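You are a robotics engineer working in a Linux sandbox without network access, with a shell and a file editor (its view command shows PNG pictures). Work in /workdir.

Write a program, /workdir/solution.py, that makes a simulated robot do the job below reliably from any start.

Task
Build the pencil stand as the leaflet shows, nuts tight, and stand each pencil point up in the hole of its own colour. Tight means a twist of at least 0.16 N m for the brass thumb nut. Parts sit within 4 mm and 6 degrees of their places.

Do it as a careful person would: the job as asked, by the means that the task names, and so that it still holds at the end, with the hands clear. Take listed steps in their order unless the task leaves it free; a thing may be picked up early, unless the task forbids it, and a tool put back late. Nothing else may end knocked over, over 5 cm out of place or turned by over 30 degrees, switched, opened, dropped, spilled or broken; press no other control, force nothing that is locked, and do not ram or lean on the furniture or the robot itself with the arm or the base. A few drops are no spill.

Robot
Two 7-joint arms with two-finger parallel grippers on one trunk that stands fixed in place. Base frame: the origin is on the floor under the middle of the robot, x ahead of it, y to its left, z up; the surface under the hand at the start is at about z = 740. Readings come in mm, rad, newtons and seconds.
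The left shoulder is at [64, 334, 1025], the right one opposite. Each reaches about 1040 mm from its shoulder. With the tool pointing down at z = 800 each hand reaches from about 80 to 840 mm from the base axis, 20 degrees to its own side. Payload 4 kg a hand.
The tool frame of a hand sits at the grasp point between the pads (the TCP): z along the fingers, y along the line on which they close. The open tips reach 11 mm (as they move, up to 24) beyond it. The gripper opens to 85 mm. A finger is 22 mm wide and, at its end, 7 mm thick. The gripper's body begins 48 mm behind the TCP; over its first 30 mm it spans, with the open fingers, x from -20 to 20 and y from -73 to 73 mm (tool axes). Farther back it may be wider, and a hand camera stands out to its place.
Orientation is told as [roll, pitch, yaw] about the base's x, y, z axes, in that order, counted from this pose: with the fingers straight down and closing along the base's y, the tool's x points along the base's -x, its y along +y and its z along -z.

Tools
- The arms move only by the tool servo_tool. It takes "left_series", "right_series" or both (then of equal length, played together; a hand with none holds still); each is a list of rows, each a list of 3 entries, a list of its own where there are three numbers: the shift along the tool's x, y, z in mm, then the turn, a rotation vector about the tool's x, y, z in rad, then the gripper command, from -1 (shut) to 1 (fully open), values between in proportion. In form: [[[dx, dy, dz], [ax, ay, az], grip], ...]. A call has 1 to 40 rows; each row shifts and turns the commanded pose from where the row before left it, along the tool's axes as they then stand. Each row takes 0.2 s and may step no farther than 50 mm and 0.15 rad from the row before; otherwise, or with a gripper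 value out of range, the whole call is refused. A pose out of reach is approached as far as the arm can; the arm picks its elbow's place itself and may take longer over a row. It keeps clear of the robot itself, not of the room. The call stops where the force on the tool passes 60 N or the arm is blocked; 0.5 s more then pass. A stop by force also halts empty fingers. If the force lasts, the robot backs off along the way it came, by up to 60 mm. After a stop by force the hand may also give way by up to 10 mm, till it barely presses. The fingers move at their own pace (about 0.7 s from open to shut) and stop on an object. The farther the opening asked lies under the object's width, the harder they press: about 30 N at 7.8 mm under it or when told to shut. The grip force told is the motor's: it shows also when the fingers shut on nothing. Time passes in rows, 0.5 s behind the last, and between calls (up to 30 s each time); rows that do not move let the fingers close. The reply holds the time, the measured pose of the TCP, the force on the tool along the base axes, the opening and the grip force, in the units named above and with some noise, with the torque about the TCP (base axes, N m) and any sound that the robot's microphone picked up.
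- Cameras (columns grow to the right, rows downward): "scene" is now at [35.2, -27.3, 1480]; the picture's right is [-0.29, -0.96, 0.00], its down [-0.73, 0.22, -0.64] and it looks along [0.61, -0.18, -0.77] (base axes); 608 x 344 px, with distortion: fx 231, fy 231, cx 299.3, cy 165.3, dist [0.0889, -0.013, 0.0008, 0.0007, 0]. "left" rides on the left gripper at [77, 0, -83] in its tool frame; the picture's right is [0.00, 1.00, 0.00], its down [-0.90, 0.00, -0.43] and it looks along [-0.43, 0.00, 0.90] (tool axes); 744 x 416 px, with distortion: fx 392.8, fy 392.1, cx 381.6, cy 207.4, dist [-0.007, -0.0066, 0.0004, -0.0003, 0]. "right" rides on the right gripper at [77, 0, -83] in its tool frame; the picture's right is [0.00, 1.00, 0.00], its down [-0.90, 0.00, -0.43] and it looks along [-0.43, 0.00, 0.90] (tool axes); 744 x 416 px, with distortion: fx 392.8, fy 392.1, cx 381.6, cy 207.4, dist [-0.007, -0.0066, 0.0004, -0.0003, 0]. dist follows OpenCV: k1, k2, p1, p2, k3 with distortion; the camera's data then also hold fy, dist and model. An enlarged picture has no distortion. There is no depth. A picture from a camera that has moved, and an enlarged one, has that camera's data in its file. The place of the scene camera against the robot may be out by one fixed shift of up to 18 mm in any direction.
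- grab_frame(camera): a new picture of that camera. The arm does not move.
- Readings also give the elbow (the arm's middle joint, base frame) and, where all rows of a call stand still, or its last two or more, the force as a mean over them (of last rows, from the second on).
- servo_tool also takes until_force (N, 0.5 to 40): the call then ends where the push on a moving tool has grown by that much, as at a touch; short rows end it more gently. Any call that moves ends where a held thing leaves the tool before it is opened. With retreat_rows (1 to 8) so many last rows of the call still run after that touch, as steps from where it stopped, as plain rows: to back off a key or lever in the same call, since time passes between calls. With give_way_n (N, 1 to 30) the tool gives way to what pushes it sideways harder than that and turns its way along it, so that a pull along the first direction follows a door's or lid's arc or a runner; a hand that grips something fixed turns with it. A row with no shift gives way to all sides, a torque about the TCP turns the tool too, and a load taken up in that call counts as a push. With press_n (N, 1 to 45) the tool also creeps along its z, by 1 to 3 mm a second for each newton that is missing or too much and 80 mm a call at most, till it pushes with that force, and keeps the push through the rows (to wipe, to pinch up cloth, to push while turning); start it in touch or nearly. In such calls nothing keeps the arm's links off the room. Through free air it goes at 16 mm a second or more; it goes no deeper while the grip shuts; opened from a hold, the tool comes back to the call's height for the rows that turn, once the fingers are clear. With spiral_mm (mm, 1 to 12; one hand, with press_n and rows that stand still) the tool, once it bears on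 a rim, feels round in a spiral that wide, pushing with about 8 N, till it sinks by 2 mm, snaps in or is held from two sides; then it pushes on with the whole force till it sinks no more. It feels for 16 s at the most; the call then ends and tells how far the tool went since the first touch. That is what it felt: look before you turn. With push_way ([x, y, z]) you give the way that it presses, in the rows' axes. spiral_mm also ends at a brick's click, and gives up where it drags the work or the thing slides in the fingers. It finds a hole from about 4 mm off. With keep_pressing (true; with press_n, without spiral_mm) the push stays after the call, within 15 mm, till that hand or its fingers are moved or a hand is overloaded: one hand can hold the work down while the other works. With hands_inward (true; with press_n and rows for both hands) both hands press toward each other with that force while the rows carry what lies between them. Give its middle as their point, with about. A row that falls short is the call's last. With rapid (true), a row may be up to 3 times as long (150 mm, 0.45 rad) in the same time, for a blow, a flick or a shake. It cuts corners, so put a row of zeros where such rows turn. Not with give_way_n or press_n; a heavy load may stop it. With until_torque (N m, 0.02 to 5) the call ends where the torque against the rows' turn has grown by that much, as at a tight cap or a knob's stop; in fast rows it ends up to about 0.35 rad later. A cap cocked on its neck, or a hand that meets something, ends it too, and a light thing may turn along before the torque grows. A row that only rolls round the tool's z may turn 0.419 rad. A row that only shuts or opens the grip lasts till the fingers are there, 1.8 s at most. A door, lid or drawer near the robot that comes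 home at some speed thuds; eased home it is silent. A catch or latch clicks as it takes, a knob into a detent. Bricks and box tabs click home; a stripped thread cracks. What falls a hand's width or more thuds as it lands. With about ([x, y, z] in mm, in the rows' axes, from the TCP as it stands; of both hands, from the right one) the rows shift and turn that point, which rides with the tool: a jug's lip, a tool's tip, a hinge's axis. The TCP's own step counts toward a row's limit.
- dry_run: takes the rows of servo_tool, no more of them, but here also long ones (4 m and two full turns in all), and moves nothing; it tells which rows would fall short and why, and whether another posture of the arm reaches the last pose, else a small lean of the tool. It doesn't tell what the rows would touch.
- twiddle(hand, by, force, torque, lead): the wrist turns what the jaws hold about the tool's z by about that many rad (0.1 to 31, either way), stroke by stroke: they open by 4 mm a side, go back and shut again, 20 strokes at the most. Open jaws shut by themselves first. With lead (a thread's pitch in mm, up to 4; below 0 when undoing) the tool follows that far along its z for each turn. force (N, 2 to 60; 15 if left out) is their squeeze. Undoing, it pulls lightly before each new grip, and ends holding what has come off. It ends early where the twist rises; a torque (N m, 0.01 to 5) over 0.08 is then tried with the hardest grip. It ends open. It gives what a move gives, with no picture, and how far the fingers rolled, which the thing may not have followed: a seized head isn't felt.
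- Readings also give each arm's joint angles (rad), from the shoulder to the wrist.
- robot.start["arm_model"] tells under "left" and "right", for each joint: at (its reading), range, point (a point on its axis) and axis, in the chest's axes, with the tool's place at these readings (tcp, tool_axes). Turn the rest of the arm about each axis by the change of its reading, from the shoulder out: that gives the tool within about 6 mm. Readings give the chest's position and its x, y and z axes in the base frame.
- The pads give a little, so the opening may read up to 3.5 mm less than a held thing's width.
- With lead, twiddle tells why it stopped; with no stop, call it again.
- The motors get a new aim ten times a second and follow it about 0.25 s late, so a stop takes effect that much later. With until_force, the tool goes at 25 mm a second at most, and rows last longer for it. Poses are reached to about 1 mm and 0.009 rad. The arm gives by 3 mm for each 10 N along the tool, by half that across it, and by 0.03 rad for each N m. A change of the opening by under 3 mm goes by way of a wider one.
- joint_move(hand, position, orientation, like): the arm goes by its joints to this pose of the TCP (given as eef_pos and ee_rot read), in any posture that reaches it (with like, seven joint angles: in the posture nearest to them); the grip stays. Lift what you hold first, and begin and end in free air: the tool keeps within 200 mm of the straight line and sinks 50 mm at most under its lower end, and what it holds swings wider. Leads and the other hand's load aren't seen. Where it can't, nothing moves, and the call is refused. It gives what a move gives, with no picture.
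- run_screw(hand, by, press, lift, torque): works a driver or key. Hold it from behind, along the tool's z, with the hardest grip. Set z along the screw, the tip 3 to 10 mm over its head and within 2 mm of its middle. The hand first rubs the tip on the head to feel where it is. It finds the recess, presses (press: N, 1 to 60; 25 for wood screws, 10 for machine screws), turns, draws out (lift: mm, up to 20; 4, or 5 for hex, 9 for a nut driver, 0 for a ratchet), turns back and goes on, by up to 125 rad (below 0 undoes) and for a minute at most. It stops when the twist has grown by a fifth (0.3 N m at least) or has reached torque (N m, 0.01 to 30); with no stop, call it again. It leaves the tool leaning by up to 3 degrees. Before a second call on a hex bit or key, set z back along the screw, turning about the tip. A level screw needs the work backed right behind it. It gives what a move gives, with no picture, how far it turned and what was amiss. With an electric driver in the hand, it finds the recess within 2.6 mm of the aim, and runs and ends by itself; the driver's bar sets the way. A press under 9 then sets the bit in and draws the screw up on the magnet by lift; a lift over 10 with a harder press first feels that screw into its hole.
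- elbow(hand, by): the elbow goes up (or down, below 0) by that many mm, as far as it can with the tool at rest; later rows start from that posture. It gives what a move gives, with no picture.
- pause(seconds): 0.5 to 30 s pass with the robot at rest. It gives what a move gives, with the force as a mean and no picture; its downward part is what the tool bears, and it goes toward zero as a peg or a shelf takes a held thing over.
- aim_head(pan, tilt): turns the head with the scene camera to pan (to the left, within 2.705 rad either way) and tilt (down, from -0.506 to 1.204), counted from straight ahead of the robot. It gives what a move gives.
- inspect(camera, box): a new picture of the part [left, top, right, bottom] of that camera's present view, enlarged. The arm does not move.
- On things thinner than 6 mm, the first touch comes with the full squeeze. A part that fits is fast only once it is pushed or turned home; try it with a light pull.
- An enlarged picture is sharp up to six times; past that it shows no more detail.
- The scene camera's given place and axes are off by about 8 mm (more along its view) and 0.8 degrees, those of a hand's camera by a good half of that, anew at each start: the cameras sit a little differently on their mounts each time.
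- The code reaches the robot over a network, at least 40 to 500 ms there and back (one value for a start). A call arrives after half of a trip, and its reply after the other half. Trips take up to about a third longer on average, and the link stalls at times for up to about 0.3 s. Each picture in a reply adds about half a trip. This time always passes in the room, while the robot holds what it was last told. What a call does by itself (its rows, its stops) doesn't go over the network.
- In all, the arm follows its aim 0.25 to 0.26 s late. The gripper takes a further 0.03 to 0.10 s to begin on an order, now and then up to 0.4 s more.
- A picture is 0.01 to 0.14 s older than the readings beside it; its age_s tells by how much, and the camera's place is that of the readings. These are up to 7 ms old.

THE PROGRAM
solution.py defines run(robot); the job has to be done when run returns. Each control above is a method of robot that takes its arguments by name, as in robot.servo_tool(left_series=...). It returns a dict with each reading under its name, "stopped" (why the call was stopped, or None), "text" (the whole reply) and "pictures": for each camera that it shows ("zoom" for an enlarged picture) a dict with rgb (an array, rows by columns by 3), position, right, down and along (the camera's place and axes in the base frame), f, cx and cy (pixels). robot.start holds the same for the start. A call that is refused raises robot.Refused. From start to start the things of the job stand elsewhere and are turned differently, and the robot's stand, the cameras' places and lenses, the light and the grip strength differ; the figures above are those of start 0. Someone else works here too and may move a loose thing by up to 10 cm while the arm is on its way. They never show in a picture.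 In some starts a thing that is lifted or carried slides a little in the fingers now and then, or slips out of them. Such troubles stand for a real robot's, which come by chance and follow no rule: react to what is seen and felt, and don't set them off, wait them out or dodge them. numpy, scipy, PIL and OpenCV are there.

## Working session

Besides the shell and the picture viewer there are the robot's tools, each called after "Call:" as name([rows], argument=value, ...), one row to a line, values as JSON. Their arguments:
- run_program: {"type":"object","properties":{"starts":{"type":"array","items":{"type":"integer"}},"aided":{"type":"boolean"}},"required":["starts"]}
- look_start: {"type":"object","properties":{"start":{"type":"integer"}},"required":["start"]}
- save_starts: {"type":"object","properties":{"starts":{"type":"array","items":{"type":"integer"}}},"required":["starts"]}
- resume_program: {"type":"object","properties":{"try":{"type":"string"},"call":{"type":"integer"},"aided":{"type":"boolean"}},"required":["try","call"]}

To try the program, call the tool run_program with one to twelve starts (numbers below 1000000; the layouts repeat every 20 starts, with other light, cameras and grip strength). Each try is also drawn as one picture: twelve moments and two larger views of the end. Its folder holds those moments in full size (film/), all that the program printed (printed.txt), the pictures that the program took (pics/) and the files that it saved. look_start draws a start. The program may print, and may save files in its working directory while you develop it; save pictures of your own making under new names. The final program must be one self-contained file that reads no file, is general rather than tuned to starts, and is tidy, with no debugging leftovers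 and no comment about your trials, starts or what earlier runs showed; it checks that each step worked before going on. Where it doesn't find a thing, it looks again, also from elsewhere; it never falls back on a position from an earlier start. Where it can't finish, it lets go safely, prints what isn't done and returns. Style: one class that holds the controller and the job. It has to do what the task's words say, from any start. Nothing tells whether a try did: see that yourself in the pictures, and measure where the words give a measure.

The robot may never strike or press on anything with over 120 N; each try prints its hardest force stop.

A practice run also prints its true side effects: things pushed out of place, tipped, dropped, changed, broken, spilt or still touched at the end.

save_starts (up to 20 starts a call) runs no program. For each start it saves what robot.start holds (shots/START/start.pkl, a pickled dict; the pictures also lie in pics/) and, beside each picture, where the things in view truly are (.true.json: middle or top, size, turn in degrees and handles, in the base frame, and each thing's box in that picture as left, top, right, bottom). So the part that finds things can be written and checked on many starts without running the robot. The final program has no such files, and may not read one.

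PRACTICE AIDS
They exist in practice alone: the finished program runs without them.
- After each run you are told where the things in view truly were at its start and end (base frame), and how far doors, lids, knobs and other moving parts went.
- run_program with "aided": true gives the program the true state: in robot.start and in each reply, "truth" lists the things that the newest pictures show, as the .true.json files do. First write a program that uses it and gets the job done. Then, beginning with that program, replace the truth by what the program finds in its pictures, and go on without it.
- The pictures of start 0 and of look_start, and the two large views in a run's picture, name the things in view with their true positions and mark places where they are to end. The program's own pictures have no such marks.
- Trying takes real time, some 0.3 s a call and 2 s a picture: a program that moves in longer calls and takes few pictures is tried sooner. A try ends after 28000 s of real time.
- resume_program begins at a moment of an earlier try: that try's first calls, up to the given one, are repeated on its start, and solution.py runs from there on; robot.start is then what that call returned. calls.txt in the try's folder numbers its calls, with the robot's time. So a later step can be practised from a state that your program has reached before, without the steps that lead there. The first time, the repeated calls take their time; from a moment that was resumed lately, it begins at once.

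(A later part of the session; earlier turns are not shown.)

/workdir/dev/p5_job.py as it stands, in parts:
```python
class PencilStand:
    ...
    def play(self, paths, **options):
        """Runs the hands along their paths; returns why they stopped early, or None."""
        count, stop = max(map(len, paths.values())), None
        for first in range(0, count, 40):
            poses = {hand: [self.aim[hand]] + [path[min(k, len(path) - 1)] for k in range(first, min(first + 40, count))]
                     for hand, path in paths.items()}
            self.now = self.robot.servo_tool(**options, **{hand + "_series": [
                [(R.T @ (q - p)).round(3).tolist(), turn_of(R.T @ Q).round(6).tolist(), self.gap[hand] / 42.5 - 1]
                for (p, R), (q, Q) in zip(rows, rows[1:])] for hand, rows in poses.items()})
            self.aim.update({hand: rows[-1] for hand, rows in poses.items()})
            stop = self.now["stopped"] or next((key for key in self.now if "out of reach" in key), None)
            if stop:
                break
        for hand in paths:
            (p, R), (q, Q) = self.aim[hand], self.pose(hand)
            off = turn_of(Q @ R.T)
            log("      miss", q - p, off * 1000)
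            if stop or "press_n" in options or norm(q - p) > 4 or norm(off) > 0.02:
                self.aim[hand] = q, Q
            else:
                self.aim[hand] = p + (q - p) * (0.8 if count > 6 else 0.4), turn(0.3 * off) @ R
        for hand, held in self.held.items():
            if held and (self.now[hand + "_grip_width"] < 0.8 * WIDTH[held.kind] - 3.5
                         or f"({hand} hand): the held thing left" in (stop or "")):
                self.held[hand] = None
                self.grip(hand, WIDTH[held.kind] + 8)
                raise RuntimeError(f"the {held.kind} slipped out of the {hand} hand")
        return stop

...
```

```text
truly, at the start (base frame, mm): stone stand base middle [507.0, -204.0, 786.0], turned -177.0 degrees; walnut spacer middle [715.0, 102.0, 765.0], turned -39.0 degrees; walnut spacer middle [717.0, -19.0, 765.0], turned 72.0 degrees; walnut spacer middle [552.0, 34.0, 773.0], turned 19.0 degrees; colour wheel ring middle [589.0, 154.0, 764.0], turned -19.0 degrees; teal brush cup middle [636.0, -140.0, 782.0], turned -97.0 degrees; signal red pencil middle [596.0, -495.0, 760.0], turned 179.0 degrees; bright orange pencil middle [600.0, -370.0, 760.0], turned 179.0 degrees; canary yellow pencil middle [599.0, -570.0, 760.0], turned -1.0 degrees; meadow green pencil middle [597.0, -420.0, 760.0], turned 179.0 degrees; lake teal pencil middle [600.0, -320.0, 760.0], turned 179.0 degrees; true blue pencil middle [599.0, -520.0, 760.0], turned -1.0 degrees; royal purple pencil middle [597.0, -445.0, 760.0], turned 179.0 degrees; lotus pink pencil middle [596.0, -595.0, 760.0], turned 179.0 degrees; chalk white pencil middle [601.0, -395.0, 760.0], turned 179.0 degrees; mist grey pencil middle [595.0, -545.0, 760.0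], turned 179.0 degrees
truly, at the end (base frame, mm): stone stand base middle [505.0, -207.0, 786.0], turned 180.0 degrees; walnut spacer middle [496.0, -173.0, 791.0], turned -58.0 degrees; walnut spacer middle [479.0, -232.0, 791.0], turned 49.0 degrees; walnut spacer middle [539.0, -216.0, 791.0], turned -14.0 degrees; colour wheel ring middle [504.0, -207.0, 820.0], turned 60.0 degrees; teal brush cup middle [505.0, -208.0, 808.0], turned -97.0 degrees; signal red pencil middle [596.0, -494.0, 760.0], turned 179.0 degrees; bright orange pencil middle [448.0, -207.0, 843.0], turned -47.0 degrees; canary yellow pencil middle [599.0, -569.0, 760.0], turned -1.0 degrees; meadow green pencil middle [532.0, -159.0, 843.0], turned 77.0 degrees; lake teal pencil middle [600.0, -319.0, 760.0], turned 179.0 degrees; true blue pencil middle [600.0, -519.0, 760.0], turned -1.0 degrees; royal purple pencil middle [598.0, -444.0, 760.0], turned 179.0 degrees; lotus pink pencil middle [596.0, -594.0, 760.0], turned 179.0 degrees; chalk white pencil middle [477.0, -255.0, 844.0], turned -118.0 degrees; mist grey pencil middle [375.0, -330.0, 744.0], turned -91.0 degrees
drop spacer [715. -19. 870.]
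Trouble with spacer 2: the spacer slipped out of the right hand (test).
drop ring [527. -57. 849.]
Trouble with ring 1: the ring slipped out of the right hand (test).
drop nut [435. -68. 853.]
Trouble with nut 1: the nut slipped out of the right hand (test).
drop cup [ 634. -139.  845.]
Trouble with cup 1: the cup slipped out of the right hand (test).
drop pencil [ 529. -461.  834.]
Trouble with the green pencil: the pencil slipped out of the right hand (test).
drop pencil [ 373. -448.  930.]
Trouble with the grey pencil: the pencil slipped out of the right hand (test).
drop pencil [ 456. -292.  928.]
Trouble with the brown pencil: the pencil slipped out of the right hand (test).
13 1268.0 507

start 64: the program ran to its end; ended at 2918 s after 1259 calls; force stops 0; side effects: none; picture: runs/026_start64/film.png
truly, at the start (base frame, mm): stone stand base middle [564.0, -196.0, 786.0], turned -83.0 degrees; walnut spacer middle [675.0, -59.0, 773.0], turned 15.0 degrees; walnut spacer middle [705.0, -132.0, 765.0], turned -97.0 degrees; walnut spacer middle [716.0, 135.0, 765.0], turned -48.0 degrees; colour wheel ring middle [588.0, 160.0, 764.0], turned -15.0 degrees; teal brush cup middle [730.0, 23.0, 760.0], turned 87.0 degrees; signal red pencil middle [589.0, -529.0, 760.0], turned 175.0 degrees; bright orange pencil middle [602.0, -404.0, 760.0], turned 175.0 degrees; canary yellow pencil middle [587.0, -604.0, 760.0], turned -5.0 degrees; meadow green pencil middle [596.0, -454.0, 760.0], turned 175.0 degrees; lake teal pencil middle [606.0, -355.0, 760.0], turned 175.0 degrees; true blue pencil middle [591.0, -554.0, 760.0], turned -5.0 degrees; royal purple pencil middle [594.0, -479.0, 760.0], turned 175.0 degrees; lotus pink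 pencil middle [583.0, -629.0, 760.0], turned 175.0 degrees; chalk white pencil middle [602.0, -430.0, 760.0], turned 175.0 degrees; mist grey pencil middle [585.0, -579.0, 760.0], turned 175.0 degrees
truly, at the end (base frame, mm): stone stand base middle [565.0, -199.0, 786.0], turned -85.0 degrees; walnut spacer middle [532.0, -212.0, 791.0], turned -14.0 degrees; walnut spacer middle [592.0, -222.0, 791.0], turned -106.0 degrees; walnut spacer middle [571.0, -165.0, 791.0], turned -45.0 degrees; colour wheel ring middle [565.0, -199.0, 820.0], turned 35.0 degrees; teal brush cup middle [412.0, 59.0, 782.0], turned 118.0 degrees; signal red pencil middle [589.0, -529.0, 760.0], turned 175.0 degrees; bright orange pencil middle [602.0, -405.0, 760.0], turned 175.0 degrees; canary yellow pencil middle [587.0, -604.0, 760.0], turned -5.0 degrees; meadow green pencil middle [596.0, -455.0, 760.0], turned 175.0 degrees; lake teal pencil middle [607.0, -355.0, 760.0], turned 175.0 degrees; true blue pencil middle [616.0, -223.0, 843.0], turned 15.0 degrees; royal purple pencil middle [594.0, -480.0, 760.0], turned 175.0 degrees; lotus pink pencil middle [541.0, -250.0, 843.0], turned -34.0 degrees; chalk white pencil middle [626.0, -275.0, 744.0], turned 180.0 degrees; mist grey pencil middle [585.0, -579.0, 760.0], turned 175.0 degrees
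drop spacer [648. -88. 868.]
Trouble with spacer 2: the spacer slipped out of the right hand (test).
drop ring [575. -79. 850.]
Trouble with ring 1: the ring slipped out of the right hand (test).
drop nut [ 443. -101.  854.]
Trouble with nut 1: the nut slipped out of the right hand (test).
drop cup [547.  41. 800.]
Trouble with cup 1: the cup slipped out of the right hand (test).
Trouble with cup 1: the cup slipped out of the right hand.
Trouble with cup 1: the cup cannot be seated in this grip.
Trouble with cup 1: the cup cannot be seated in this grip.
Trouble with cup 1: the cup slipped out of the right hand.
Trouble with cup 1: the cup slipped out of the right hand.
Trouble with cup 1: the stand does not show clearly.
Trouble with cup 1: the cup cannot be seated in this grip.
FAILED cup 0
drop pencil [ 591. -554.  834.]
Trouble with the blue pencil: the pencil slipped out of the right hand (test).
drop pencil [ 525. -286.  929.]
Trouble with the white pencil: the pencil slipped out of the right hand (test).
drop pencil [ 482. -249.  930.]
Trouble with the black pencil: the pencil slipped out of the right hand (test).
Trouble with the black pencil: the black pencil is not to be seen.
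Trouble with the black pencil: the black pencil is not to be seen.
Trouble with the black pencil: the black pencil is not to be seen.
Trouble with the black pencil: the black pencil is not to be seen.
Trouble with the black pencil: the black pencil is not to be seen.
Trouble with the black pencil: the black pencil is not to be seen.
Trouble with the black pencil: the black pencil is not to be seen.
FAILED pencil 10
11 2917.7 1259

start 65: the program ran to its end; ended at 2567 s after 987 calls; force stops 0; side effects: none; picture: runs/026_start65/film.png
truly, at the start (base frame, mm): stone stand base middle [616.0, -191.0, 786.0], turned -82.0 degrees; walnut spacer middle [475.0, -91.0, 765.0], turned -94.0 degrees; walnut spacer middle [412.0, 108.0, 765.0], turned -49.0 degrees; walnut spacer middle [618.0, -53.0, 773.0], turned 107.0 degrees; colour wheel ring middle [596.0, 159.0, 764.0], turned -15.0 degrees; teal brush cup middle [488.0, -202.0, 782.0], turned 53.0 degrees; signal red pencil middle [602.0, -523.0, 760.0], turned 166.0 degrees; bright orange pencil middle [635.0, -402.0, 760.0], turned 166.0 degrees; canary yellow pencil middle [588.0, -596.0, 760.0], turned -14.0 degrees; meadow green pencil middle [621.0, -450.0, 760.0], turned 166.0 degrees; lake teal pencil middle [648.0, -354.0, 760.0], turned 166.0 degrees; true blue pencil middle [600.0, -548.0, 760.0], turned -14.0 degrees; royal purple pencil middle [615.0, -474.0, 760.0], turned 166.0 degrees; lotus pink pencil middle [579.0, -620.0, 760.0], turned 166.0 degrees; chalk white pencil middle [631.0, -427.0, 760.0], turned 166.0 degrees; mist grey pencil middle [590.0, -571.0, 760.0], turned 166.0 degrees
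truly, at the end (base frame, mm): stone stand base middle [617.0, -191.0, 786.0], turned -82.0 degrees; walnut spacer middle [585.0, -205.0, 791.0], turned -102.0 degrees; walnut spacer middle [622.0, -156.0, 791.0], turned -91.0 degrees; walnut spacer middle [645.0, -213.0, 791.0], turned 96.0 degrees; colour wheel ring middle [618.0, -191.0, 820.0], turned 38.0 degrees; teal brush cup middle [619.0, -192.0, 808.0], turned -180.0 degrees; signal red pencil middle [584.0, -147.0, 843.0], turned -164.0 degrees; bright orange pencil middle [636.0, -401.0, 760.0], turned 165.0 degrees; canary yellow pencil middle [588.0, -595.0, 760.0], turned -15.0 degrees; meadow green pencil middle [621.0, -449.0, 760.0], turned 165.0 degrees; lake teal pencil middle [648.0, -353.0, 760.0], turned 166.0 degrees; true blue pencil middle [600.0, -547.0, 760.0], turned -15.0 degrees; royal purple pencil middle [616.0, -474.0, 760.0], turned 165.0 degrees; lotus pink pencil middle [596.0, -243.0, 843.0], turned -80.0 degrees; chalk white pencil middle [499.0, -296.0, 744.0], turned -144.0 degrees; mist grey pencil middle [590.0, -570.0, 760.0], turned 165.0 degrees
drop spacer [476. -94. 869.]
Trouble with spacer 2: the spacer slipped out of the right hand (test).
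drop ring [596.  56. 849.]
Trouble with ring 1: the ring slipped out of the right hand (test).
drop nut [678. -51. 854.]
Trouble with nut 1: the nut slipped out of the right hand (test).
drop cup [ 490. -201.  877.]
Trouble with cup 1: the cup slipped out of the right hand (test).
drop pencil [ 603. -524.  809.]
Trouble with the red pencil: the pencil slipped out of the right hand (test).
drop pencil [ 556. -265.  931.]
Trouble with the white pencil: the pencil slipped out of the right hand (test).
drop pencil [ 409. -433.  931.]
Trouble with the black pencil: the pencil slipped out of the right hand (test).
Trouble with the black pencil: the black pencil is not to be seen.
Trouble with the black pencil: the black pencil is not to be seen.
Trouble with the black pencil: the black pencil is not to be seen.
Trouble with the black pencil: the black pencil is not to be seen.
Trouble with the black pencil: the black pencil is not to be seen.
Trouble with the black pencil: the black pencil is not to be seen.
Trouble with the black pencil: the black pencil is not to be seen.
FAILED pencil 10
12 2566.6 987

start 66: the program ran to its end; ended at 1355 s after 611 calls; force stops 0; side effects: none; picture: runs/026_start66/film.png
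truly, at the start (base frame, mm): stone stand base middle [617.0, -208.0, 786.0], turned -92.0 degrees; walnut spacer middle [485.0, 28.0, 765.0], turned 164.0 degrees; walnut spacer middle [786.0, -14.0, 765.0], turned 94.0 degrees; walnut spacer middle [784.0, -277.0, 765.0], turned -175.0 degrees; colour wheel ring middle [638.0, 160.0, 764.0], turned -15.0 degrees; teal brush cup middle [494.0, -35.0, 782.0], turned -83.0 degrees; signal red pencil middle [670.0, -531.0, 760.0], turned 176.0 degrees; bright orange pencil middle [681.0, -406.0, 760.0], turned 176.0 degrees; canary yellow pencil middle [668.0, -606.0, 760.0], turned -4.0 degrees; meadow green pencil middle [675.0, -456.0, 760.0], turned 176.0 degrees; lake teal pencil middle [684.0, -356.0, 760.0], turned 176.0 degrees; true blue pencil middle [672.0, -556.0, 760.0], turned -4.0 degrees; royal purple pencil middle [673.0, -481.0, 760.0], turned 176.0 degrees; lotus pink pencil middle [664.0, -630.0, 760.0], turned 176.0 degrees; chalk white pencil middle [681.0, -431.0, 760.0], turned 176.0 degrees; mist grey pencil middle [666.0, -580.0, 760.0], turned 176.0 degrees
truly, at the end (base frame, mm): stone stand base middle [618.0, -208.0, 786.0], turned -92.0 degrees; walnut spacer middle [583.0, -216.0, 791.0], turned -168.0 degrees; walnut spacer middle [642.0, -235.0, 791.0], turned 76.0 degrees; walnut spacer middle [628.0, -174.0, 791.0], turned -140.0 degrees; colour wheel ring middle [617.0, -208.0, 820.0], turned 148.0 degrees; teal brush cup middle [617.0, -208.0, 808.0], turned -97.0 degrees; signal red pencil middle [587.0, -256.0, 843.0], turned 40.0 degrees; bright orange pencil middle [615.0, -265.0, 843.0], turned 174.0 degrees; canary yellow pencil middle [668.0, -604.0, 760.0],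 turned -4.0 degrees; meadow green pencil middle [675.0, -454.0, 760.0], turned 176.0 degrees; lake teal pencil middle [685.0, -355.0, 760.0], turned 176.0 degrees; true blue pencil middle [672.0, -554.0, 760.0], turned -4.0 degrees; royal purple pencil middle [674.0, -479.0, 760.0], turned 176.0 degrees; lotus pink pencil middle [665.0, -629.0, 760.0], turned 176.0 degrees; chalk white pencil middle [665.0, -239.0, 843.0], turned -153.0 degrees; mist grey pencil middle [713.0, -212.0, 744.0], turned -129.0 degrees
drop spacer [ 566. -174.  870.]
Trouble with spacer 3: the spacer slipped out of the right hand (test).
drop ring [ 616. -210.  875.]
Trouble with ring 1: the ring slipped out of the right hand (test).
drop nut [ 496. -185.  855.]
Trouble with nut 1: the nut slipped out of the right hand (test).
drop cup [ 484. -180.  883.]
Trouble with cup 1: the cup slipped out of the right hand (test).
drop pencil [ 630. -530.  833.]
Trouble with the red pencil: the pencil slipped out of the right hand (test).
Trouble with the red pencil: a finger touched something beside the pencil.
Trouble with the red pencil: a finger touched something beside the pencil.
drop pencil [ 670. -287.  930.]
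Trouble with the grey pencil: the pencil slipped out of the right hand (test).
drop pencil [ 555. -280.  929.]
Trouble with the brown pencil: the pencil slipped out of the right hand (test).
13 1355.4 611

start 67: the program ran to its end; ended at 2405 s after 990 calls; force stops 0; side effects: none; picture: runs/026_start67/film.png
truly, at the start (base frame, mm): stone stand base middle [569.0, -206.0, 786.0], turned -8.0 degrees; walnut spacer middle [414.0, -216.0, 765.0], turned -45.0 degrees; walnut spacer middle [469.0, -86.0, 748.0], turned 88.0 degrees; walnut spacer middle [696.0, -64.0, 765.0], turned -34.0 degrees; colour wheel ring middle [588.0, 160.0, 764.0], turned -15.0 degrees; teal brush cup middle [715.0, -128.0, 782.0], turned 135.0 degrees; signal red pencil middle [608.0, -515.0, 760.0], turned -179.0 degrees; bright orange pencil middle [608.0, -390.0, 760.0], turned -179.0 degrees; canary yellow pencil middle [613.0, -590.0, 760.0], turned 1.0 degrees; meadow green pencil middle [607.0, -440.0, 760.0], turned -179.0 degrees; lake teal pencil middle [608.0, -340.0, 760.0], turned -179.0 degrees; true blue pencil middle [612.0, -540.0, 760.0], turned 1.0 degrees; royal purple pencil middle [607.0, -465.0, 760.0], turned -179.0 degrees; lotus pink pencil middle [611.0, -615.0, 760.0], turned -179.0 degrees; chalk white pencil middle [611.0, -415.0, 760.0], turned -179.0 degrees; mist grey pencil middle [609.0, -565.0, 760.0], turned -179.0 degrees
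truly, at the end (base frame, mm): stone stand base middle [570.0, -206.0, 786.0], turned -8.0 degrees; walnut spacer middle [538.0, -192.0, 791.0], turned 0.0 degrees; walnut spacer middle [598.0, -185.0, 791.0], turned -38.0 degrees; walnut spacer middle [574.0, -241.0, 791.0], turned -87.0 degrees; colour wheel ring middle [570.0, -205.0, 820.0], turned -8.0 degrees; teal brush cup middle [569.0, -204.0, 808.0], turned 123.0 degrees; signal red pencil middle [608.0, -511.0, 760.0], turned -179.0 degrees; bright orange pencil middle [608.0, -387.0, 760.0], turned -179.0 degrees; canary yellow pencil middle [613.0, -586.0, 760.0], turned 1.0 degrees; meadow green pencil middle [607.0, -437.0, 760.0], turned -179.0 degrees; lake teal pencil middle [608.0, -337.0, 760.0], turned -179.0 degrees; true blue pencil middle [612.0, -537.0, 760.0], turned 1.0 degrees; royal purple pencil middle [562.0, -261.0, 843.0], turned -22.0 degrees; lotus pink pencil middle [611.0, -611.0, 760.0], turned -179.0 degrees; chalk white pencil middle [514.0, -197.0, 843.0], turned 84.0 degrees; mist grey pencil middle [389.0, -146.0, 744.0], turned -43.0 degrees
drop spacer [ 532. -236.  870.]
Trouble with spacer 2: the spacer slipped out of the right hand (test).
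drop ring [578.  19. 849.]
Trouble with ring 1: the ring slipped out of the right hand (test).
drop nut [554. -97. 813.]
Trouble with nut 1: the nut slipped out of the right hand (test).
drop cup [ 712. -129.  840.]
Trouble with cup 1: the cup slipped out of the right hand (test).
drop pencil [ 463. -528.  835.]
Trouble with the purple pencil: the pencil slipped out of the right hand (test).
drop pencil [ 476. -226.  928.]
Trouble with the grey pencil: the pencil slipped out of the right hand (test).
drop pencil [ 453. -382.  930.]
Trouble with the black pencil: the pencil slipped out of the right hand (test).
Trouble with the black pencil: the black pencil is not to be seen.
Trouble with the black pencil: the black pencil is not to be seen.
Trouble with the black pencil: the black pencil is not to be seen.
Trouble with the black pencil: the black pencil is not to be seen.
Trouble with the black pencil: the black pencil is not to be seen.
Trouble with the black pencil: the black pencil is not to be seen.
Trouble with the black pencil: the black pencil is not to be seen.
FAILED pencil 10
12 2405.0 990

start 68: the program ran to its end; ended at 3333 s after 1288 calls; force stops 0; side effects: none; picture: runs/026_start68/film.png
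truly, at the start (base frame, mm): stone stand base middle [645.0, -187.0, 786.0], turned -65.0 degrees; walnut spacer middle [671.0, -1.0, 773.0], turned 0.0 degrees; walnut spacer middle [523.0, -175.0, 765.0], turned 24.0 degrees; walnut spacer middle [398.0, 55.0, 765.0], turned 179.0 degrees; colour wheel ring middle [588.0, 160.0, 764.0], turned -15.0 degrees; teal brush cup middle [723.0, 67.0, 782.0], turned -129.0 degrees; signal red pencil middle [635.0, -516.0, 760.0], turned -176.0 degrees; bright orange pencil middle [628.0, -391.0, 760.0], turned -176.0 degrees; canary yellow pencil middle [644.0, -590.0, 760.0], turned 4.0 degrees; meadow green pencil middle [630.0, -441.0, 760.0], turned -176.0 degrees; lake teal pencil middle [625.0, -341.0, 760.0], turned -176.0 degrees; true blue pencil middle [640.0, -540.0, 760.0], turned 4.0 degrees; royal purple pencil middle [631.0, -466.0, 760.0], turned -176.0 degrees; lotus pink pencil middle [644.0, -615.0, 760.0], turned -176.0 degrees; chalk white pencil middle [632.0, -416.0, 760.0], turned -176.0 degrees; mist grey pencil middle [638.0, -566.0, 760.0], turned -176.0 degrees
truly, at the end (base frame, mm): stone stand base middle [647.0, -186.0, 786.0], turned -65.0 degrees; walnut spacer middle [619.0, -208.0, 791.0], turned -100.0 degrees; walnut spacer middle [680.0, -198.0, 791.0], turned 36.0 degrees; walnut spacer middle [627.0, -151.0, 791.0], turned 177.0 degrees; colour wheel ring middle [646.0, -186.0, 820.0], turned 54.0 degrees; teal brush cup middle [735.0, -109.0, 760.0], turned -12.0 degrees; signal red pencil middle [635.0, -515.0, 760.0], turned -176.0 degrees; bright orange pencil middle [628.0, -390.0, 760.0], turned -176.0 degrees; canary yellow pencil middle [652.0, -130.0, 843.0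], turned -62.0 degrees; meadow green pencil middle [630.0, -440.0, 760.0], turned -176.0 degrees; lake teal pencil middle [625.0, -340.0, 760.0], turned -176.0 degrees; true blue pencil middle [640.0, -540.0, 760.0], turned 4.0 degrees; royal purple pencil middle [631.0, -465.0, 760.0], turned -176.0 degrees; lotus pink pencil middle [641.0, -242.0, 843.0], turned 96.0 degrees; chalk white pencil middle [512.0, -298.0, 744.0], turned -138.0 degrees; mist grey pencil middle [638.0, -565.0, 760.0], turned -176.0 degrees
drop spacer [ 637. -124.  870.]
Trouble with spacer 2: the spacer slipped out of the right hand (test).
drop ring [630. -71. 849.]
Trouble with ring 1: the ring slipped out of the right hand (test).
drop nut [ 488. -263.  853.]
Trouble with nut 1: the nut slipped out of the right hand (test).
drop cup [ 659. -144.  877.]
Trouble with cup 1: the cup slipped out of the right hand (test).
Trouble with cup 1: the cup cannot be gripped or pushed where it is.
Trouble with cup 1: the cup cannot be gripped or pushed where it is.
Trouble with cup 1: the cup cannot be gripped or pushed where it is.
Trouble with cup 1: the cup cannot be gripped or pushed where it is.
Trouble with cup 1: the cup cannot be gripped or pushed where it is.
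Trouble with cup 1: the cup cannot be gripped or pushed where it is.
Trouble with cup 1: the cup cannot be gripped or pushed where it is.
FAILED cup 0
drop pencil [ 642. -588.  835.]
Trouble with the yellow pencil: the pencil slipped out of the right hand (test).
drop pencil [ 581. -251.  928.]
Trouble with the white pencil: the pencil slipped out of the right hand (test).
drop pencil [ 580. -253.  929.]
Trouble with the black pencil: the pencil slipped out of the right hand (test).
Trouble with the black pencil: the black pencil is not to be seen.
Trouble with the black pencil: the black pencil is not to be seen.
Trouble with the black pencil: the black pencil is not to be seen.
Trouble with the black pencil: the black pencil is not to be seen.
Trouble with the black pencil: the black pencil is not to be seen.
Trouble with the black pencil: the black pencil is not to be seen.
Trouble with the black pencil: the black pencil is not to be seen.
FAILED pencil 10
11 3332.9 1288

start 69: the program ran to its end; ended at 1470 s after 580 calls; force stops 0; side effects: none; picture: runs/026_start69/film.png
truly, at the start (base frame, mm): stone stand base middle [582.0, -191.0, 786.0], turned 15.0 degrees; walnut spacer middle [392.0, 19.0, 765.0], turned -147.0 degrees; walnut spacer middle [456.0, -161.0, 765.0], turned -34.0 degrees; walnut spacer middle [539.0, -34.0, 773.0], turned 103.0 degrees; colour wheel ring middle [577.0, 151.0, 764.0], turned -14.0 degrees; teal brush cup middle [711.0, -134.0, 782.0], turned -2.0 degrees; signal red pencil middle [638.0, -515.0, 760.0], turned -177.0 degrees; bright orange pencil middle [634.0, -390.0, 760.0], turned -177.0 degrees; canary yellow pencil middle [646.0, -590.0, 760.0], turned 3.0 degrees; meadow green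 pencil middle [634.0, -440.0, 760.0], turned -177.0 degrees; lake teal pencil middle [631.0, -340.0, 760.0], turned -177.0 degrees; true blue pencil middle [643.0, -540.0, 760.0], turned 3.0 degrees; royal purple pencil middle [636.0, -465.0, 760.0], turned -177.0 degrees; lotus pink pencil middle [645.0, -615.0, 760.0], turned -177.0 degrees; chalk white pencil middle [637.0, -415.0, 760.0], turned -177.0 degrees; mist grey pencil middle [641.0, -565.0, 760.0], turned -177.0 degrees
truly, at the end (base frame, mm): stone stand base middle [583.0, -194.0, 786.0], turned 11.0 degrees; walnut spacer middle [602.0, -164.0, 791.0], turned -52.0 degrees; walnut spacer middle [598.0, -225.0, 791.0], turned 73.0 degrees; colour wheel ring middle [583.0, -193.0, 820.0], turned 10.0 degrees; teal brush cup middle [582.0, -195.0, 808.0], turned -36.0 degrees; signal red pencil middle [638.0, -513.0, 760.0], turned -177.0 degrees; bright orange pencil middle [634.0, -387.0, 760.0], turned -177.0 degrees; canary yellow pencil middle [646.0, -588.0, 760.0], turned 3.0 degrees; meadow green pencil middle [634.0, -438.0, 760.0], turned -177.0 degrees; lake teal pencil middle [632.0, -338.0, 760.0], turned -177.0 degrees; true blue pencil middle [643.0, -538.0, 760.0], turned 3.0 degrees; royal purple pencil middle [593.0, -248.0, 843.0], turned 146.0 degrees; lotus pink pencil middle [645.0, -613.0, 760.0], turned -177.0 degrees; chalk white pencil middle [528.0, -204.0, 844.0], turned -52.0 degrees; mist grey pencil middle [493.0, -328.0, 744.0], turned -128.0 degrees; coal black pencil middle [529.0, -175.0, 844.0], turned -122.0 degrees
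drop spacer [ 456. -161.  869.]
Trouble with spacer 1: the spacer slipped out of the right hand (test).
Trouble with ring 1: the ring slipped out of the right hand.
drop nut [ 424. -206.  854.]
Trouble with nut 1: the nut slipped out of the right hand (test).
drop cup [ 710. -132.  904.]
Trouble with cup 1: the cup slipped out of the right hand (test).
Trouble with cup 1: the cup is not where it was.
drop pencil [ 633. -465.  833.]
Trouble with the purple pencil: the pencil slipped out of the right hand (test).
drop pencil [ 528. -271.  931.]
Trouble with the grey pencil: the pencil slipped out of the right hand (test).
drop pencil [ 526. -268.  930.]
Trouble with the black pencil: the pencil slipped out of the right hand (test).
13 1469.5 580

start 70: the program ran to its end; ended at 2882 s after 1089 calls; force stops 0; side effects: none; picture: runs/026_start70/film.png
truly, at the start (base frame, mm): stone stand base middle [578.0, -190.0, 786.0], turned -90.0 degrees; walnut spacer middle [723.0, 60.0, 765.0], turned -55.0 degrees; walnut spacer middle [432.0, -239.0, 765.0], turned 147.0 degrees; walnut spacer middle [635.0, 4.0, 773.0], turned -42.0 degrees; colour wheel ring middle [588.0, 160.0, 764.0], turned -15.0 degrees; teal brush cup middle [695.0, -229.0, 782.0], turned 130.0 degrees; signal red pencil middle [593.0, -504.0, 760.0], turned -179.0 degrees; bright orange pencil middle [592.0, -379.0, 760.0], turned -179.0 degrees; canary yellow pencil middle [598.0, -579.0, 760.0], turned 1.0 degrees; meadow green pencil middle [591.0, -429.0, 760.0], turned -179.0 degrees; lake teal pencil middle [591.0, -329.0, 760.0], turned -179.0 degrees; true blue pencil middle [597.0, -529.0, 760.0], turned 1.0 degrees; royal purple pencil middle [591.0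, -454.0, 760.0], turned -179.0 degrees; lotus pink pencil middle [597.0, -604.0, 760.0], turned -179.0 degrees; chalk white pencil middle [594.0, -404.0, 760.0], turned -179.0 degrees; mist grey pencil middle [594.0, -554.0, 760.0], turned -179.0 degrees
truly, at the end (base frame, mm): stone stand base middle [579.0, -191.0, 786.0], turned -90.0 degrees; walnut spacer middle [588.0, -157.0, 791.0], turned -69.0 degrees; walnut spacer middle [603.0, -216.0, 791.0], turned 121.0 degrees; walnut spacer middle [544.0, -200.0, 791.0], turned -47.0 degrees; colour wheel ring middle [579.0, -191.0, 820.0], turned 30.0 degrees; teal brush cup middle [580.0, -190.0, 808.0], turned 56.0 degrees; signal red pencil middle [589.0, -501.0, 762.0], turned -175.0 degrees; bright orange pencil middle [592.0, -379.0, 760.0], turned -179.0 degrees; canary yellow pencil middle [598.0, -579.0, 760.0], turned 1.0 degrees; meadow green pencil middle [591.0, -429.0, 760.0], turned -179.0 degrees; lake teal pencil middle [591.0, -329.0, 760.0], turned -179.0 degrees; true blue pencil middle [597.0, -529.0, 760.0], turned 1.0 degrees; royal purple pencil middle [591.0, -454.0, 760.0], turned -179.0 degrees; lotus pink pencil middle [578.0, -247.0, 844.0], turned -155.0 degrees; chalk white pencil middle [489.0, -299.0, 744.0], turned -156.0 degrees; mist grey pencil middle [592.0, -551.0, 762.0], turned -175.0 degrees
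drop spacer [ 432. -237.  870.]
Trouble with spacer 1: the spacer slipped out of the right hand (test).
drop ring [585. 156. 819.]
Trouble with ring 1: the ring slipped out of the right hand (test).
drop nut [574. -85. 809.]
Trouble with nut 1: the nut slipped out of the right hand (test).
drop cup [ 695. -226.  906.]
Trouble with cup 1: the cup slipped out of the right hand (test).
drop pencil [ 470. -561.  830.]
Trouble with the pink pencil: the pencil slipped out of the right hand (test).
drop pencil [ 526. -270.  929.]
Trouble with the white pencil: the pencil slipped out of the right hand (test).
Trouble with the white pencil: the white pencil is not to be seen.
Trouble with the white pencil: the white pencil is not to be seen.
Trouble with the white pencil: the white pencil is not to be seen.
Trouble with the white pencil: the white pencil is not to be seen.
Trouble with the white pencil: the white pencil is not to be seen.
Trouble with the white pencil: the white pencil is not to be seen.
Trouble with the white pencil: the white pencil is not to be seen.
FAILED pencil 8
drop pencil [ 519. -501.  833.]
Trouble with the black pencil: the pencil slipped out of the right hand (test).
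12 2882.2 1089

start 71: the program ran to its end; ended at 1999 s after 854 calls; force stops 0; side effects: none; picture: runs/026_start71/film.png
truly, at the start (base frame, mm): stone stand base middle [516.0, -239.0, 786.0], turned 19.0 degrees; walnut spacer middle [700.0, -319.0, 765.0], turned 5.0 degrees; walnut spacer middle [404.0, -28.0, 765.0], turned 102.0 degrees; walnut spacer middle [728.0, -274.0, 765.0], turned 77.0 degrees; colour wheel ring middle [597.0, 107.0, 764.0], turned -17.0 degrees; teal brush cup middle [715.0, -182.0, 782.0], turned -1.0 degrees; signal red pencil middle [611.0, -576.0, 760.0], turned 180.0 degrees; bright orange pencil middle [614.0, -451.0, 760.0], turned 180.0 degrees; canary yellow pencil middle [615.0, -651.0, 760.0], turned 0.0 degrees; meadow green pencil middle [612.0, -501.0, 760.0], turned 180.0 degrees; lake teal pencil middle [614.0, -401.0, 760.0], turned 180.0 degrees; true blue pencil middle [615.0, -601.0, 760.0], turned 0.0 degrees; royal purple pencil middle [612.0, -526.0, 760.0], turned 180.0 degrees; lotus pink pencil middle [613.0, -676.0, 760.0], turned 180.0 degrees; chalk white pencil middle [616.0, -476.0, 760.0], turned 180.0 degrees; mist grey pencil middle [611.0, -626.0, 760.0], turned 180.0 degrees
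truly, at the end (base frame, mm): stone stand base middle [429.0, -147.0, 786.0], turned 31.0 degrees; walnut spacer middle [437.0, -113.0, 791.0], turned 85.0 degrees; walnut spacer middle [395.0, -157.0, 791.0], turned 178.0 degrees; walnut spacer middle [454.0, -171.0, 791.0], turned 157.0 degrees; colour wheel ring middle [429.0, -147.0, 820.0], turned 32.0 degrees; teal brush cup middle [428.0, -146.0, 808.0], turned 5.0 degrees; signal red pencil middle [611.0, -577.0, 760.0], turned 180.0 degrees; bright orange pencil middle [397.0, 163.0, 744.0], turned 158.0 degrees; canary yellow pencil middle [615.0, -652.0, 760.0], turned 0.0 degrees; meadow green pencil middle [476.0, -117.0, 843.0], turned 70.0 degrees; lake teal pencil middle [614.0, -402.0, 760.0], turned 180.0 degrees; true blue pencil middle [615.0, -602.0, 760.0], turned 0.0 degrees; royal purple pencil middle [612.0, -527.0, 760.0], turned 180.0 degrees; lotus pink pencil middle [613.0, -677.0, 760.0], turned 180.0 degrees; chalk white pencil middle [381.0, -176.0, 843.0], turned 100.0 degrees; mist grey pencil middle [293.0, -278.0, 744.0], turned -87.0 degrees
drop spacer [ 728. -275.  869.]
Trouble with spacer 2: the spacer slipped out of the right hand (test).
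drop ring [ 527. -197.  849.]
Trouble with ring 1: the ring slipped out of the right hand (test).
Trouble with ring 1: the ring slipped out of the right hand.
drop nut [576. -74. 853.]
Trouble with nut 1: the nut slipped out of the right hand (test).
drop cup [ 631. -172.  905.]
Trouble with cup 1: the cup slipped out of the right hand (test).
drop pencil [ 356. -490.  833.]
Trouble with the green pencil: the pencil slipped out of the right hand (test).
drop pencil [ 298. -390.  930.]
Trouble with the grey pencil: the pencil slipped out of the right hand (test).
drop pencil [ 338. -126.  929.]
Trouble with the brown pencil: the pencil slipped out of the right hand (test).
Trouble with the brown pencil: the right hand was stopped: right hand out of reach, approached as far as the arm can.
Trouble with the brown pencil: the right hand was stopped: right hand out of reach, approached as far as the arm can.
Trouble with the brown pencil: the right hand was stopped: right hand out of reach, approached as far as the arm can.
Trouble with the brown pencil: the right hand was stopped: right hand out of reach, approached as far as the arm can.
Trouble with the brown pencil: the left arm found no way into another posture.
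Trouble with the brown pencil: the right hand was stopped: right hand out of reach, approached as far as the arm can.
Trouble with the brown pencil: the right hand was stopped: right hand out of reach, approached as far as the arm can.
FAILED pencil 11
12 1998.8 843
```

```bash
cd /workdir; for r in 62 71; do echo == $r; awk '/^> attempt \[ring, 0, 1\]/{p=1} /^> attempt \[ring, 0, 3\]|^> attempt \[nut/{p=0} p' runs/026_start$r/log.txt | grep -v -E 'miss |inspect' | awk '/^> fit/{p=1} /^> attempt/{p=0; print} p' | sed 's/ T=\[[^]]*\]//; s/ j=\[[^]]*\]//; s/servo_tool //' | cut -c1-250 | head -64; done
```

```text
== 62
> attempt [ring, 0, 1] 
> fit [ring, 0] 
> examine [<ring [ 583.  -135.4  790.4] [0.112 0.525 0.844] 0.48>] 
  #156 t=337.5 {'right_series': 13} right p=[577.1, -189.0, 927.5] F=[0.1, -0.3, -0.2] w=85.0 ff=0.1 
  #158 t=340.4 {'right_series': 9} right p=[504.4, -116.8, 906.3] F=[1.4, -0.6, 0.1] w=85.0 ff=0.1 
  #160 t=345.3 {'right_series': 14} right p=[544.9, -97.4, 923.1] F=[-0.8, -0.6, 0.4] w=85.0 ff=0.0 
< find_parts [<ring [ 583.3 -134.8  789.5] [0.122 0.522 0.844] 0.62>]
EXAMINED <ring [ 583.1 -134.5  789.1] [0.121 0.523 0.844] 0.62> 0.64 748.43 [0.01, 0.02, 0.03]
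> set_aside [<ring [ 583.1 -134.5  788.6] [0.121 0.523 0.844] 0.62>] 
> gripping [<ring [ 583.1 -134.5  788.6] [0.121 0.523 0.844] 0.62>, [<ring [350.  60. 744.] [0. 0. 1.] 0>, <ring [350.  60. 744.] [0. 0. 1.] 0>, <ring [350.  60. 744.] [0. 0. 1.] 0>, <ring [350.  60. 744.] [0. 0. 1.] 0>, <ring [350.  60. 744.] [0. 0.
< gripping [[556.06 -95.48 789.36], R(z=[-0.12 -0.52 -0.84],x=[ 0.74  0.52 -0.43]), 58.00, <ring [ 583.1 -134.5  788.6] [0.121 0.523 0.844] 0.62>]
> pick [<ring [ 583.1 -134.5  788.6] [0.121 0.523 0.844] 0.62>, [556.06 -95.48 789.36], R(z=[-0.12 -0.52 -0.84],x=[ 0.74  0.52 -0.43]), 58.00, <ring [ 583.1 -134.5  788.6] [0.121 0.523 0.844] 0.62>] 
  #162 t=351.2 {'right_series': 12} right p=[559.8, -77.8, 819.4] F=[0.1, 0.6, 0.4] w=58.1 ff=0.0 
SEEN <ring [ 582.7 -137.1  788.5] [0.121 0.523 0.844] 0.62> 0.6 [-0.44 -2.67 -0.  ]
  #164 t=352.2 {'right_series': 1} right p=[559.9, -84.0, 810.5] F=[-0.2, -0.2, 0.0] w=58.1 ff=0.1 
  #165 t=354.0 {'until_force': 6, 'right_series': 6} right p=[555.2, -95.9, 787.7] F=[1.0, 0.6, -0.1] w=57.5 ff=0.0 
  #166 t=355.6 {'right_series': 1} right p=[555.9, -96.0, 787.7] F=[-0.5, 0.1, -0.7] w=51.0 ff=32.4 
  #167 t=356.5 {'right_series': 1} right p=[555.7, -96.4, 811.0] F=[0.0, -0.4, -0.2] w=51.0 ff=32.4 
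HELD <ring [-1.3 44.  16.9] [ 0.003  0.003 -1.   ] 0.62>
> set_down [[<ring [350.  60. 744.] [0. 0. 1.] 0>, <ring [350.  60. 744.] [0. 0. 1.] 0>, <ring [350.  60. 744.] [0. 0. 1.] 0>, <ring [350.  60. 744.] [0. 0. 1.] 0>, <ring [350.  60. 744.] [0. 0. 1.] 0>, <ring [350.  60. 744.] [0. 0. 1.] 0>, <ring [35
  #168 t=358.7 {'right_series': 9} right p=[360.2, 61.0, 815.7] F=[-2.2, 1.6, 1.4] w=0.0 ff=26.2 {'stopped': 'stopped in row 8 (right hand): the held thing left the tool; the commanded pose is now the measured one', 'stopped in row 8 (right hand)': '
  #169 t=360.1 {'right_series': 1} right p=[359.5, 62.2, 815.2] F=[-2.3, 4.0, -0.3] w=59.2 ff=0.0 
! set_down the ring slipped out of the right hand
! set_aside the ring slipped out of the right hand
! fit the ring slipped out of the right hand
! attempt the ring slipped out of the right hand
> attempt [ring, 0, 2] 
> fit [ring, 0] 
> examine [<ring [397.   33.3 782.5] [-0.079  0.52   0.85 ] 0.66>] 
  #191 t=414.5 {'right_series': 16} right p=[419.9, -16.7, 916.3] F=[-0.3, -0.3, -0.3] w=85.2 ff=0.0 
  #193 t=416.4 {'right_series': 4} right p=[348.9, 13.0, 916.0] F=[-0.3, 0.5, 0.1] w=85.2 ff=0.1 
  #195 t=420.9 {'right_series': 12} right p=[347.3, 49.3, 914.6] F=[0.5, -0.1, -0.2] w=85.2 ff=0.1 
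< find_parts [<ring [397.6  38.2 788.3] [-0.07   0.53   0.845] 0.66>]
EXAMINED <ring [397.6  38.3 788.3] [-0.07   0.53   0.845] 0.66> 0.66 747.74 [0.00, 0.02, 0.03]
> gripping [<ring [397.6  38.3 788.4] [-0.07   0.53   0.845] 0.66>, [<ring [ 579.  -177.8  819.9] [0. 0. 1.] 0>, <ring [ 579.  -177.8  819.9] [0. 0. 1.] 0>, <ring [ 579.  -177.8  819.9] [0. 0. 1.] 0>]] 
< gripping [[358.8   65.57 789.13], R(z=[ 0.07 -0.53 -0.85],x=[ 0.52  0.74 -0.42]), 63.00, <ring [397.6  38.3 788.4] [-0.07   0.53   0.845] 0.66>]
> pick [<ring [397.6  38.3 788.4] [-0.07   0.53   0.845] 0.66>, [358.8   65.57 789.13], R(z=[ 0.07 -0.53 -0.85],x=[ 0.52  0.74 -0.42]), 63.00, <ring [397.6  38.3 788.4] [-0.07   0.53   0.845] 0.66>] 
  #197 t=425.8 {'right_series': 12} right p=[354.3, 83.4, 818.8] F=[0.2, -0.4, -0.1] w=63.3 ff=0.2 
SEEN <ring [397.7  36.2 788.4] [-0.07   0.53   0.845] 0.66> 0.56 [ 0.05 -2.03 -0.01]
  #199 t=426.8 {'right_series': 1} right p=[356.8, 78.4, 810.2] F=[-0.4, -0.3, -0.8] w=63.3 ff=0.1 
  #200 t=428.6 {'until_force': 6, 'right_series': 6} right p=[358.9, 66.0, 789.7] F=[0.0, 2.2, -0.5] w=63.3 ff=0.0 
  #201 t=430.3 {'right_series': 1} right p=[359.6, 64.7, 789.2] F=[-0.2, -0.7, 0.1] w=50.3 ff=32.6 
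  #202 t=431.1 {'right_series': 1} right p=[359.3, 64.6, 813.0] F=[0.6, 0.4, -1.0] w=50.3 ff=32.5 
HELD <ring [-0.5 44.  18. ] [-0.002  0.002 -1.   ] 0.66>
> insert [ring, 0] 
  #203 t=434.0 {'right_series': 10} right p=[537.2, -168.7, 865.1] F=[0.5, -0.2, -0.4] w=50.3 ff=32.4 
  #204 t=434.8 {'right_series': 1} right p=[535.6, -166.9, 858.1] F=[0.4, -0.4, -0.6] w=50.3 ff=32.6 
  #205 t=435.7 {'right_series': 1} right p=[535.3, -168.3, 858.2] F=[0.1, 0.6, -0.5] w=50.3 ff=32.4 
ABOVE [-0.74 -0.12 20.45]
  #206 t=439.3 {'until_force': 6, 'right_series': 15} right p=[535.1, -167.7, 829.4] F=[0.1, -0.3, -0.2] w=50.3 ff=32.8 
TOUCH [-0.96  0.44 -8.39]
  #207 t=440.3 {'right_series': 2} right p=[535.4, -167.6, 866.3] F=[0.8, 0.1, -0.8] w=50.3 ff=32.7 
! insert the ring did not go home
! fit the ring did not go home
! attempt the ring did not go home
== 71
> attempt [ring, 0, 1] 
> fit [ring, 0] 
> examine [<ring [ 529.8 -197.4  788.4] [0.232 0.484 0.844] 0.6>] 
  #154 t=331.8 {'right_series': 12} right p=[520.3, -250.6, 920.3] F=[0.5, -0.2, 0.2] w=85.0 ff=0.2 
  #156 t=334.6 {'right_series': 8} right p=[472.8, -166.8, 916.9] F=[0.5, 0.5, -1.4] w=85.0 ff=0.1 
  #158 t=339.3 {'right_series': 13} right p=[495.4, -157.0, 921.4] F=[-0.2, 0.7, 0.7] w=85.0 ff=0.1 
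< find_parts [<ring [ 529.9 -197.8  788.6] [0.236 0.482 0.844] 0.68>]
EXAMINED <ring [ 529.9 -197.8  788.5] [0.236 0.482 0.844] 0.68> 0.68 747.87 [0.01, 0.03, 0.03]
> set_aside [<ring [ 529.9 -197.8  789.6] [0.236 0.482 0.844] 0.68>] 
> gripping [<ring [ 529.9 -197.8  789.6] [0.236 0.482 0.844] 0.68>, [<ring [350.  80. 744.] [0. 0. 1.] 0>, <ring [350.  80. 744.] [0. 0. 1.] 0>, <ring [350.  80. 744.] [0. 0. 1.] 0>, <ring [350.  80. 744.] [0. 0. 1.] 0>, <ring [350.  80. 744.] [0. 0.
< gripping [[ 510.43 -154.55  791.47], R(z=[-0.24 -0.48 -0.84],x=[ 0.81  0.38 -0.45]), 58.00, <ring [ 529.9 -197.8  789.6] [0.236 0.482 0.844] 0.68>]
> pick [<ring [ 529.9 -197.8  789.6] [0.236 0.482 0.844] 0.68>, [ 510.43 -154.55  791.47], R(z=[-0.24 -0.48 -0.84],x=[ 0.81  0.38 -0.45]), 58.00, <ring [ 529.9 -197.8  789.6] [0.236 0.482 0.844] 0.68>] 
  #160 t=345.6 {'right_series': 12} right p=[518.7, -138.0, 821.4] F=[-0.2, -0.4, 0.9] w=58.4 ff=0.0 
SEEN <ring [ 529.4 -198.4  789.6] [0.236 0.482 0.844] 0.68> 0.48 [-0.53 -0.58 -0.  ]
  #162 t=346.7 {'right_series': 1} right p=[516.3, -143.1, 813.3] F=[0.0, 0.7, -0.9] w=58.4 ff=0.1 
  #163 t=348.5 {'until_force': 6, 'right_series': 6} right p=[509.7, -155.4, 791.3] F=[0.8, 0.0, -0.2] w=58.4 ff=0.2 
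  #164 t=350.1 {'right_series': 1} right p=[509.8, -154.7, 791.4] F=[0.5, 0.9, 0.1] w=50.8 ff=28.7 
  #165 t=350.9 {'right_series': 1} right p=[509.8, -155.6, 816.7] F=[0.0, -0.5, -0.8] w=50.8 ff=28.5 
HELD <ring [ 0.3 44.  17.6] [-0.002 -0.001 -1.   ] 0.68>
> set_down [[<ring [350.  80. 744.] [0. 0. 1.] 0>, <ring [350.  80. 744.] [0. 0. 1.] 0>, <ring [350.  80. 744.] [0. 0. 1.] 0>, <ring [350.  80. 744.] [0. 0. 1.] 0>, <ring [350.  80. 744.] [0. 0. 1.] 0>, <ring [350.  80. 744.] [0. 0. 1.] 0>, <ring [35
  #166 t=353.1 {'right_series': 9} right p=[342.1, 77.9, 814.7] F=[-4.7, 2.7, 0.6] w=0.0 ff=23.7 {'stopped': 'stopped in row 8 (right hand): the held thing left the tool; the commanded pose is now the measured one', 'stopped in row 8 (right hand)': '
  #167 t=354.6 {'right_series': 1} right p=[347.0, 74.4, 814.4] F=[-0.1, 0.5, -0.5] w=58.9 ff=0.1 
! set_down the ring slipped out of the right hand
! set_aside the ring slipped out of the right hand
! fit the ring slipped out of the right hand
! attempt the ring slipped out of the right hand
> attempt [ring, 0, 2] 
> fit [ring, 0] 
> examine [<ring [379.5  29.7 739.1] [0.002 0.014 1.   ] 0.72>] 
  #189 t=413.3 {'right_series': 17} right p=[399.1, -20.4, 872.8] F=[-0.1, 0.1, -0.4] w=84.9 ff=0.1 
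  #191 t=415.4 {'right_series': 4} right p=[335.2, 7.9, 873.4] F=[-0.4, -0.1, 0.5] w=84.9 ff=0.0 
  #193 t=420.2 {'right_series': 12} right p=[329.7, 45.2, 873.8] F=[-0.2, 0.3, 0.1] w=84.9 ff=0.1 
< find_parts [<ring [380.5  33.7 744.1] [-0.001  0.001  1.   ] 0.75>]
EXAMINED <ring [380.5  33.7 744.1] [-0.  0.  1.] 0.75> 0.75 740.14 [0.01, 0.03, 0.04]
> gripping [<ring [380.5  33.7 744.9] [-0.  0.  1.] 0.75>, [<ring [ 427.5 -145.7  820.9] [0. 0. 1.] 0>, <ring [ 427.5 -145.7  820.9] [0. 0. 1.] 0>, <ring [ 427.5 -145.7  820.9] [0. 0. 1.] 0>]] 
< gripping [[408.77  -0.04 762.73], R(z=[ 0. -0. -1.],x=[0.77 0.64 0.  ]), 63.00, <ring [380.5  33.7 744.9] [-0.  0.  1.] 0.75>]
> pick [<ring [380.5  33.7 744.9] [-0.  0.  1.] 0.75>, [408.77  -0.04 762.73], R(z=[ 0. -0. -1.],x=[0.77 0.64 0.  ]), 63.00, <ring [380.5  33.7 744.9] [-0.  0.  1.] 0.75>] 
  #195 t=425.1 {'right_series': 11} right p=[408.2, 0.1, 797.4] F=[-0.4, 0.0, 1.0] w=63.1 ff=0.1 
SEEN <ring [380.9  33.7 744.9] [-0. -0.  1.] 0.75> 0.65 [ 0.45  0.02 -0.  ]
  #197 t=426.2 {'right_series': 1} right p=[408.1, 0.2, 787.6] F=[0.5, 0.1, 0.5] w=63.1 ff=0.0 
  #198 t=427.9 {'until_force': 6, 'right_series': 5} right p=[409.5, -0.7, 762.5] F=[0.1, 0.1, 0.0] w=63.1 ff=0.2 
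  #199 t=429.7 {'right_series': 1} right p=[409.4, -0.7, 762.7] F=[-0.3, -0.3, 0.4] w=51.5 ff=28.6 
  #200 t=430.7 {'right_series': 1} right p=[408.7, -0.1, 787.1] F=[0.4, 0.0, 0.1] w=51.5 ff=28.5 
HELD <ring [  0.1 -44.   17.8] [-0.002 -0.    -1.   ] 0.75>
> insert [ring, 0] 
  #201 t=432.8 {'right_series': 7} right p=[462.9, -170.1, 867.4] F=[0.1, 0.4, -0.8] w=51.1 ff=28.3 
  #202 t=433.7 {'right_series': 1} right p=[465.5, -168.8, 859.6] F=[-0.9, -0.2, -0.2] w=51.1 ff=27.6 
ABOVE [ 0.84  0.38 20.81]
  #203 t=435.3 {'until_force': 6, 'right_series': 15} right p=[465.7, -168.8, 855.3] F=[-0.7, -0.3, -0.5] w=51.1 ff=27.9 {'stopped': "stopped in row 5 (right hand): the force on the tool changed by as much as was asked; the commanded pose now lies on
TOUCH [ 1.01  0.32 16.51]
  #204 t=440.7 {'press_n': 8, 'spiral_mm': 2, 'push_way': [0.003, -0.002, 1.0], 'right_series': 1} right p=[468.4, -168.3, 838.2] F=[0.4, -0.6, 0.7] w=51.8 ff=27.6 {'stopped': 'stopped in row 1 (right hand): it sank and bears again, or is held from t
     TEXT the right tool went since the first touch: [1.8, 0.3, -14.7] | stopped in row 1 (right hand): it sank and bears again, or is held from two sides; the commanded pose is now the measured one
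  #205 t=442.0 {'until_force': 6, 'right_series': 7} right p=[468.6, -168.2, 838.1] F=[-0.4, 0.2, 0.9] w=51.8 ff=28.1 {'stopped': "stopped in row 3 (right hand): the force on the tool changed by as much as was asked; the commanded pose now lies on th
TOUCH [1.23 0.36 5.4 ]
  #206 t=459.3 {'press_n': 8, 'spiral_mm': 2, 'push_way': [-0.018, 0.1326, 0.991], 'right_series': 1} right p=[468.4, -168.3, 837.9] F=[-1.6, 2.1, 5.6] w=51.8 ff=27.7 {'the right tool went since the first touch': [-0.4, -0.3, -0.2]}
     TEXT the right tool went since the first touch: [-0.4, -0.3, -0.2]
  #207 t=460.5 {'until_force': 6, 'right_series': 7} right p=[468.3, -168.8, 837.9] F=[-0.3, 0.4, 0.5] w=51.8 ff=27.9 {'stopped': "stopped in row 3 (right hand): the force on the tool changed by as much as was asked; the commanded pose now lies on th
TOUCH [ 0.89 -0.37  5.1 ]
  #208 t=461.6 {'right_series': 1} right p=[468.2, -170.2, 838.0] F=[0.1, -1.4, 0.1] w=59.5 ff=0.1 
  #209 t=462.8 {'right_series': 3} right p=[471.5, -173.1, 867.6] F=[0.5, -0.4, -0.2] w=59.5 ff=0.0 
STAND 0.61 [ 0.21 -0.18 -0.01 -0.28]
```

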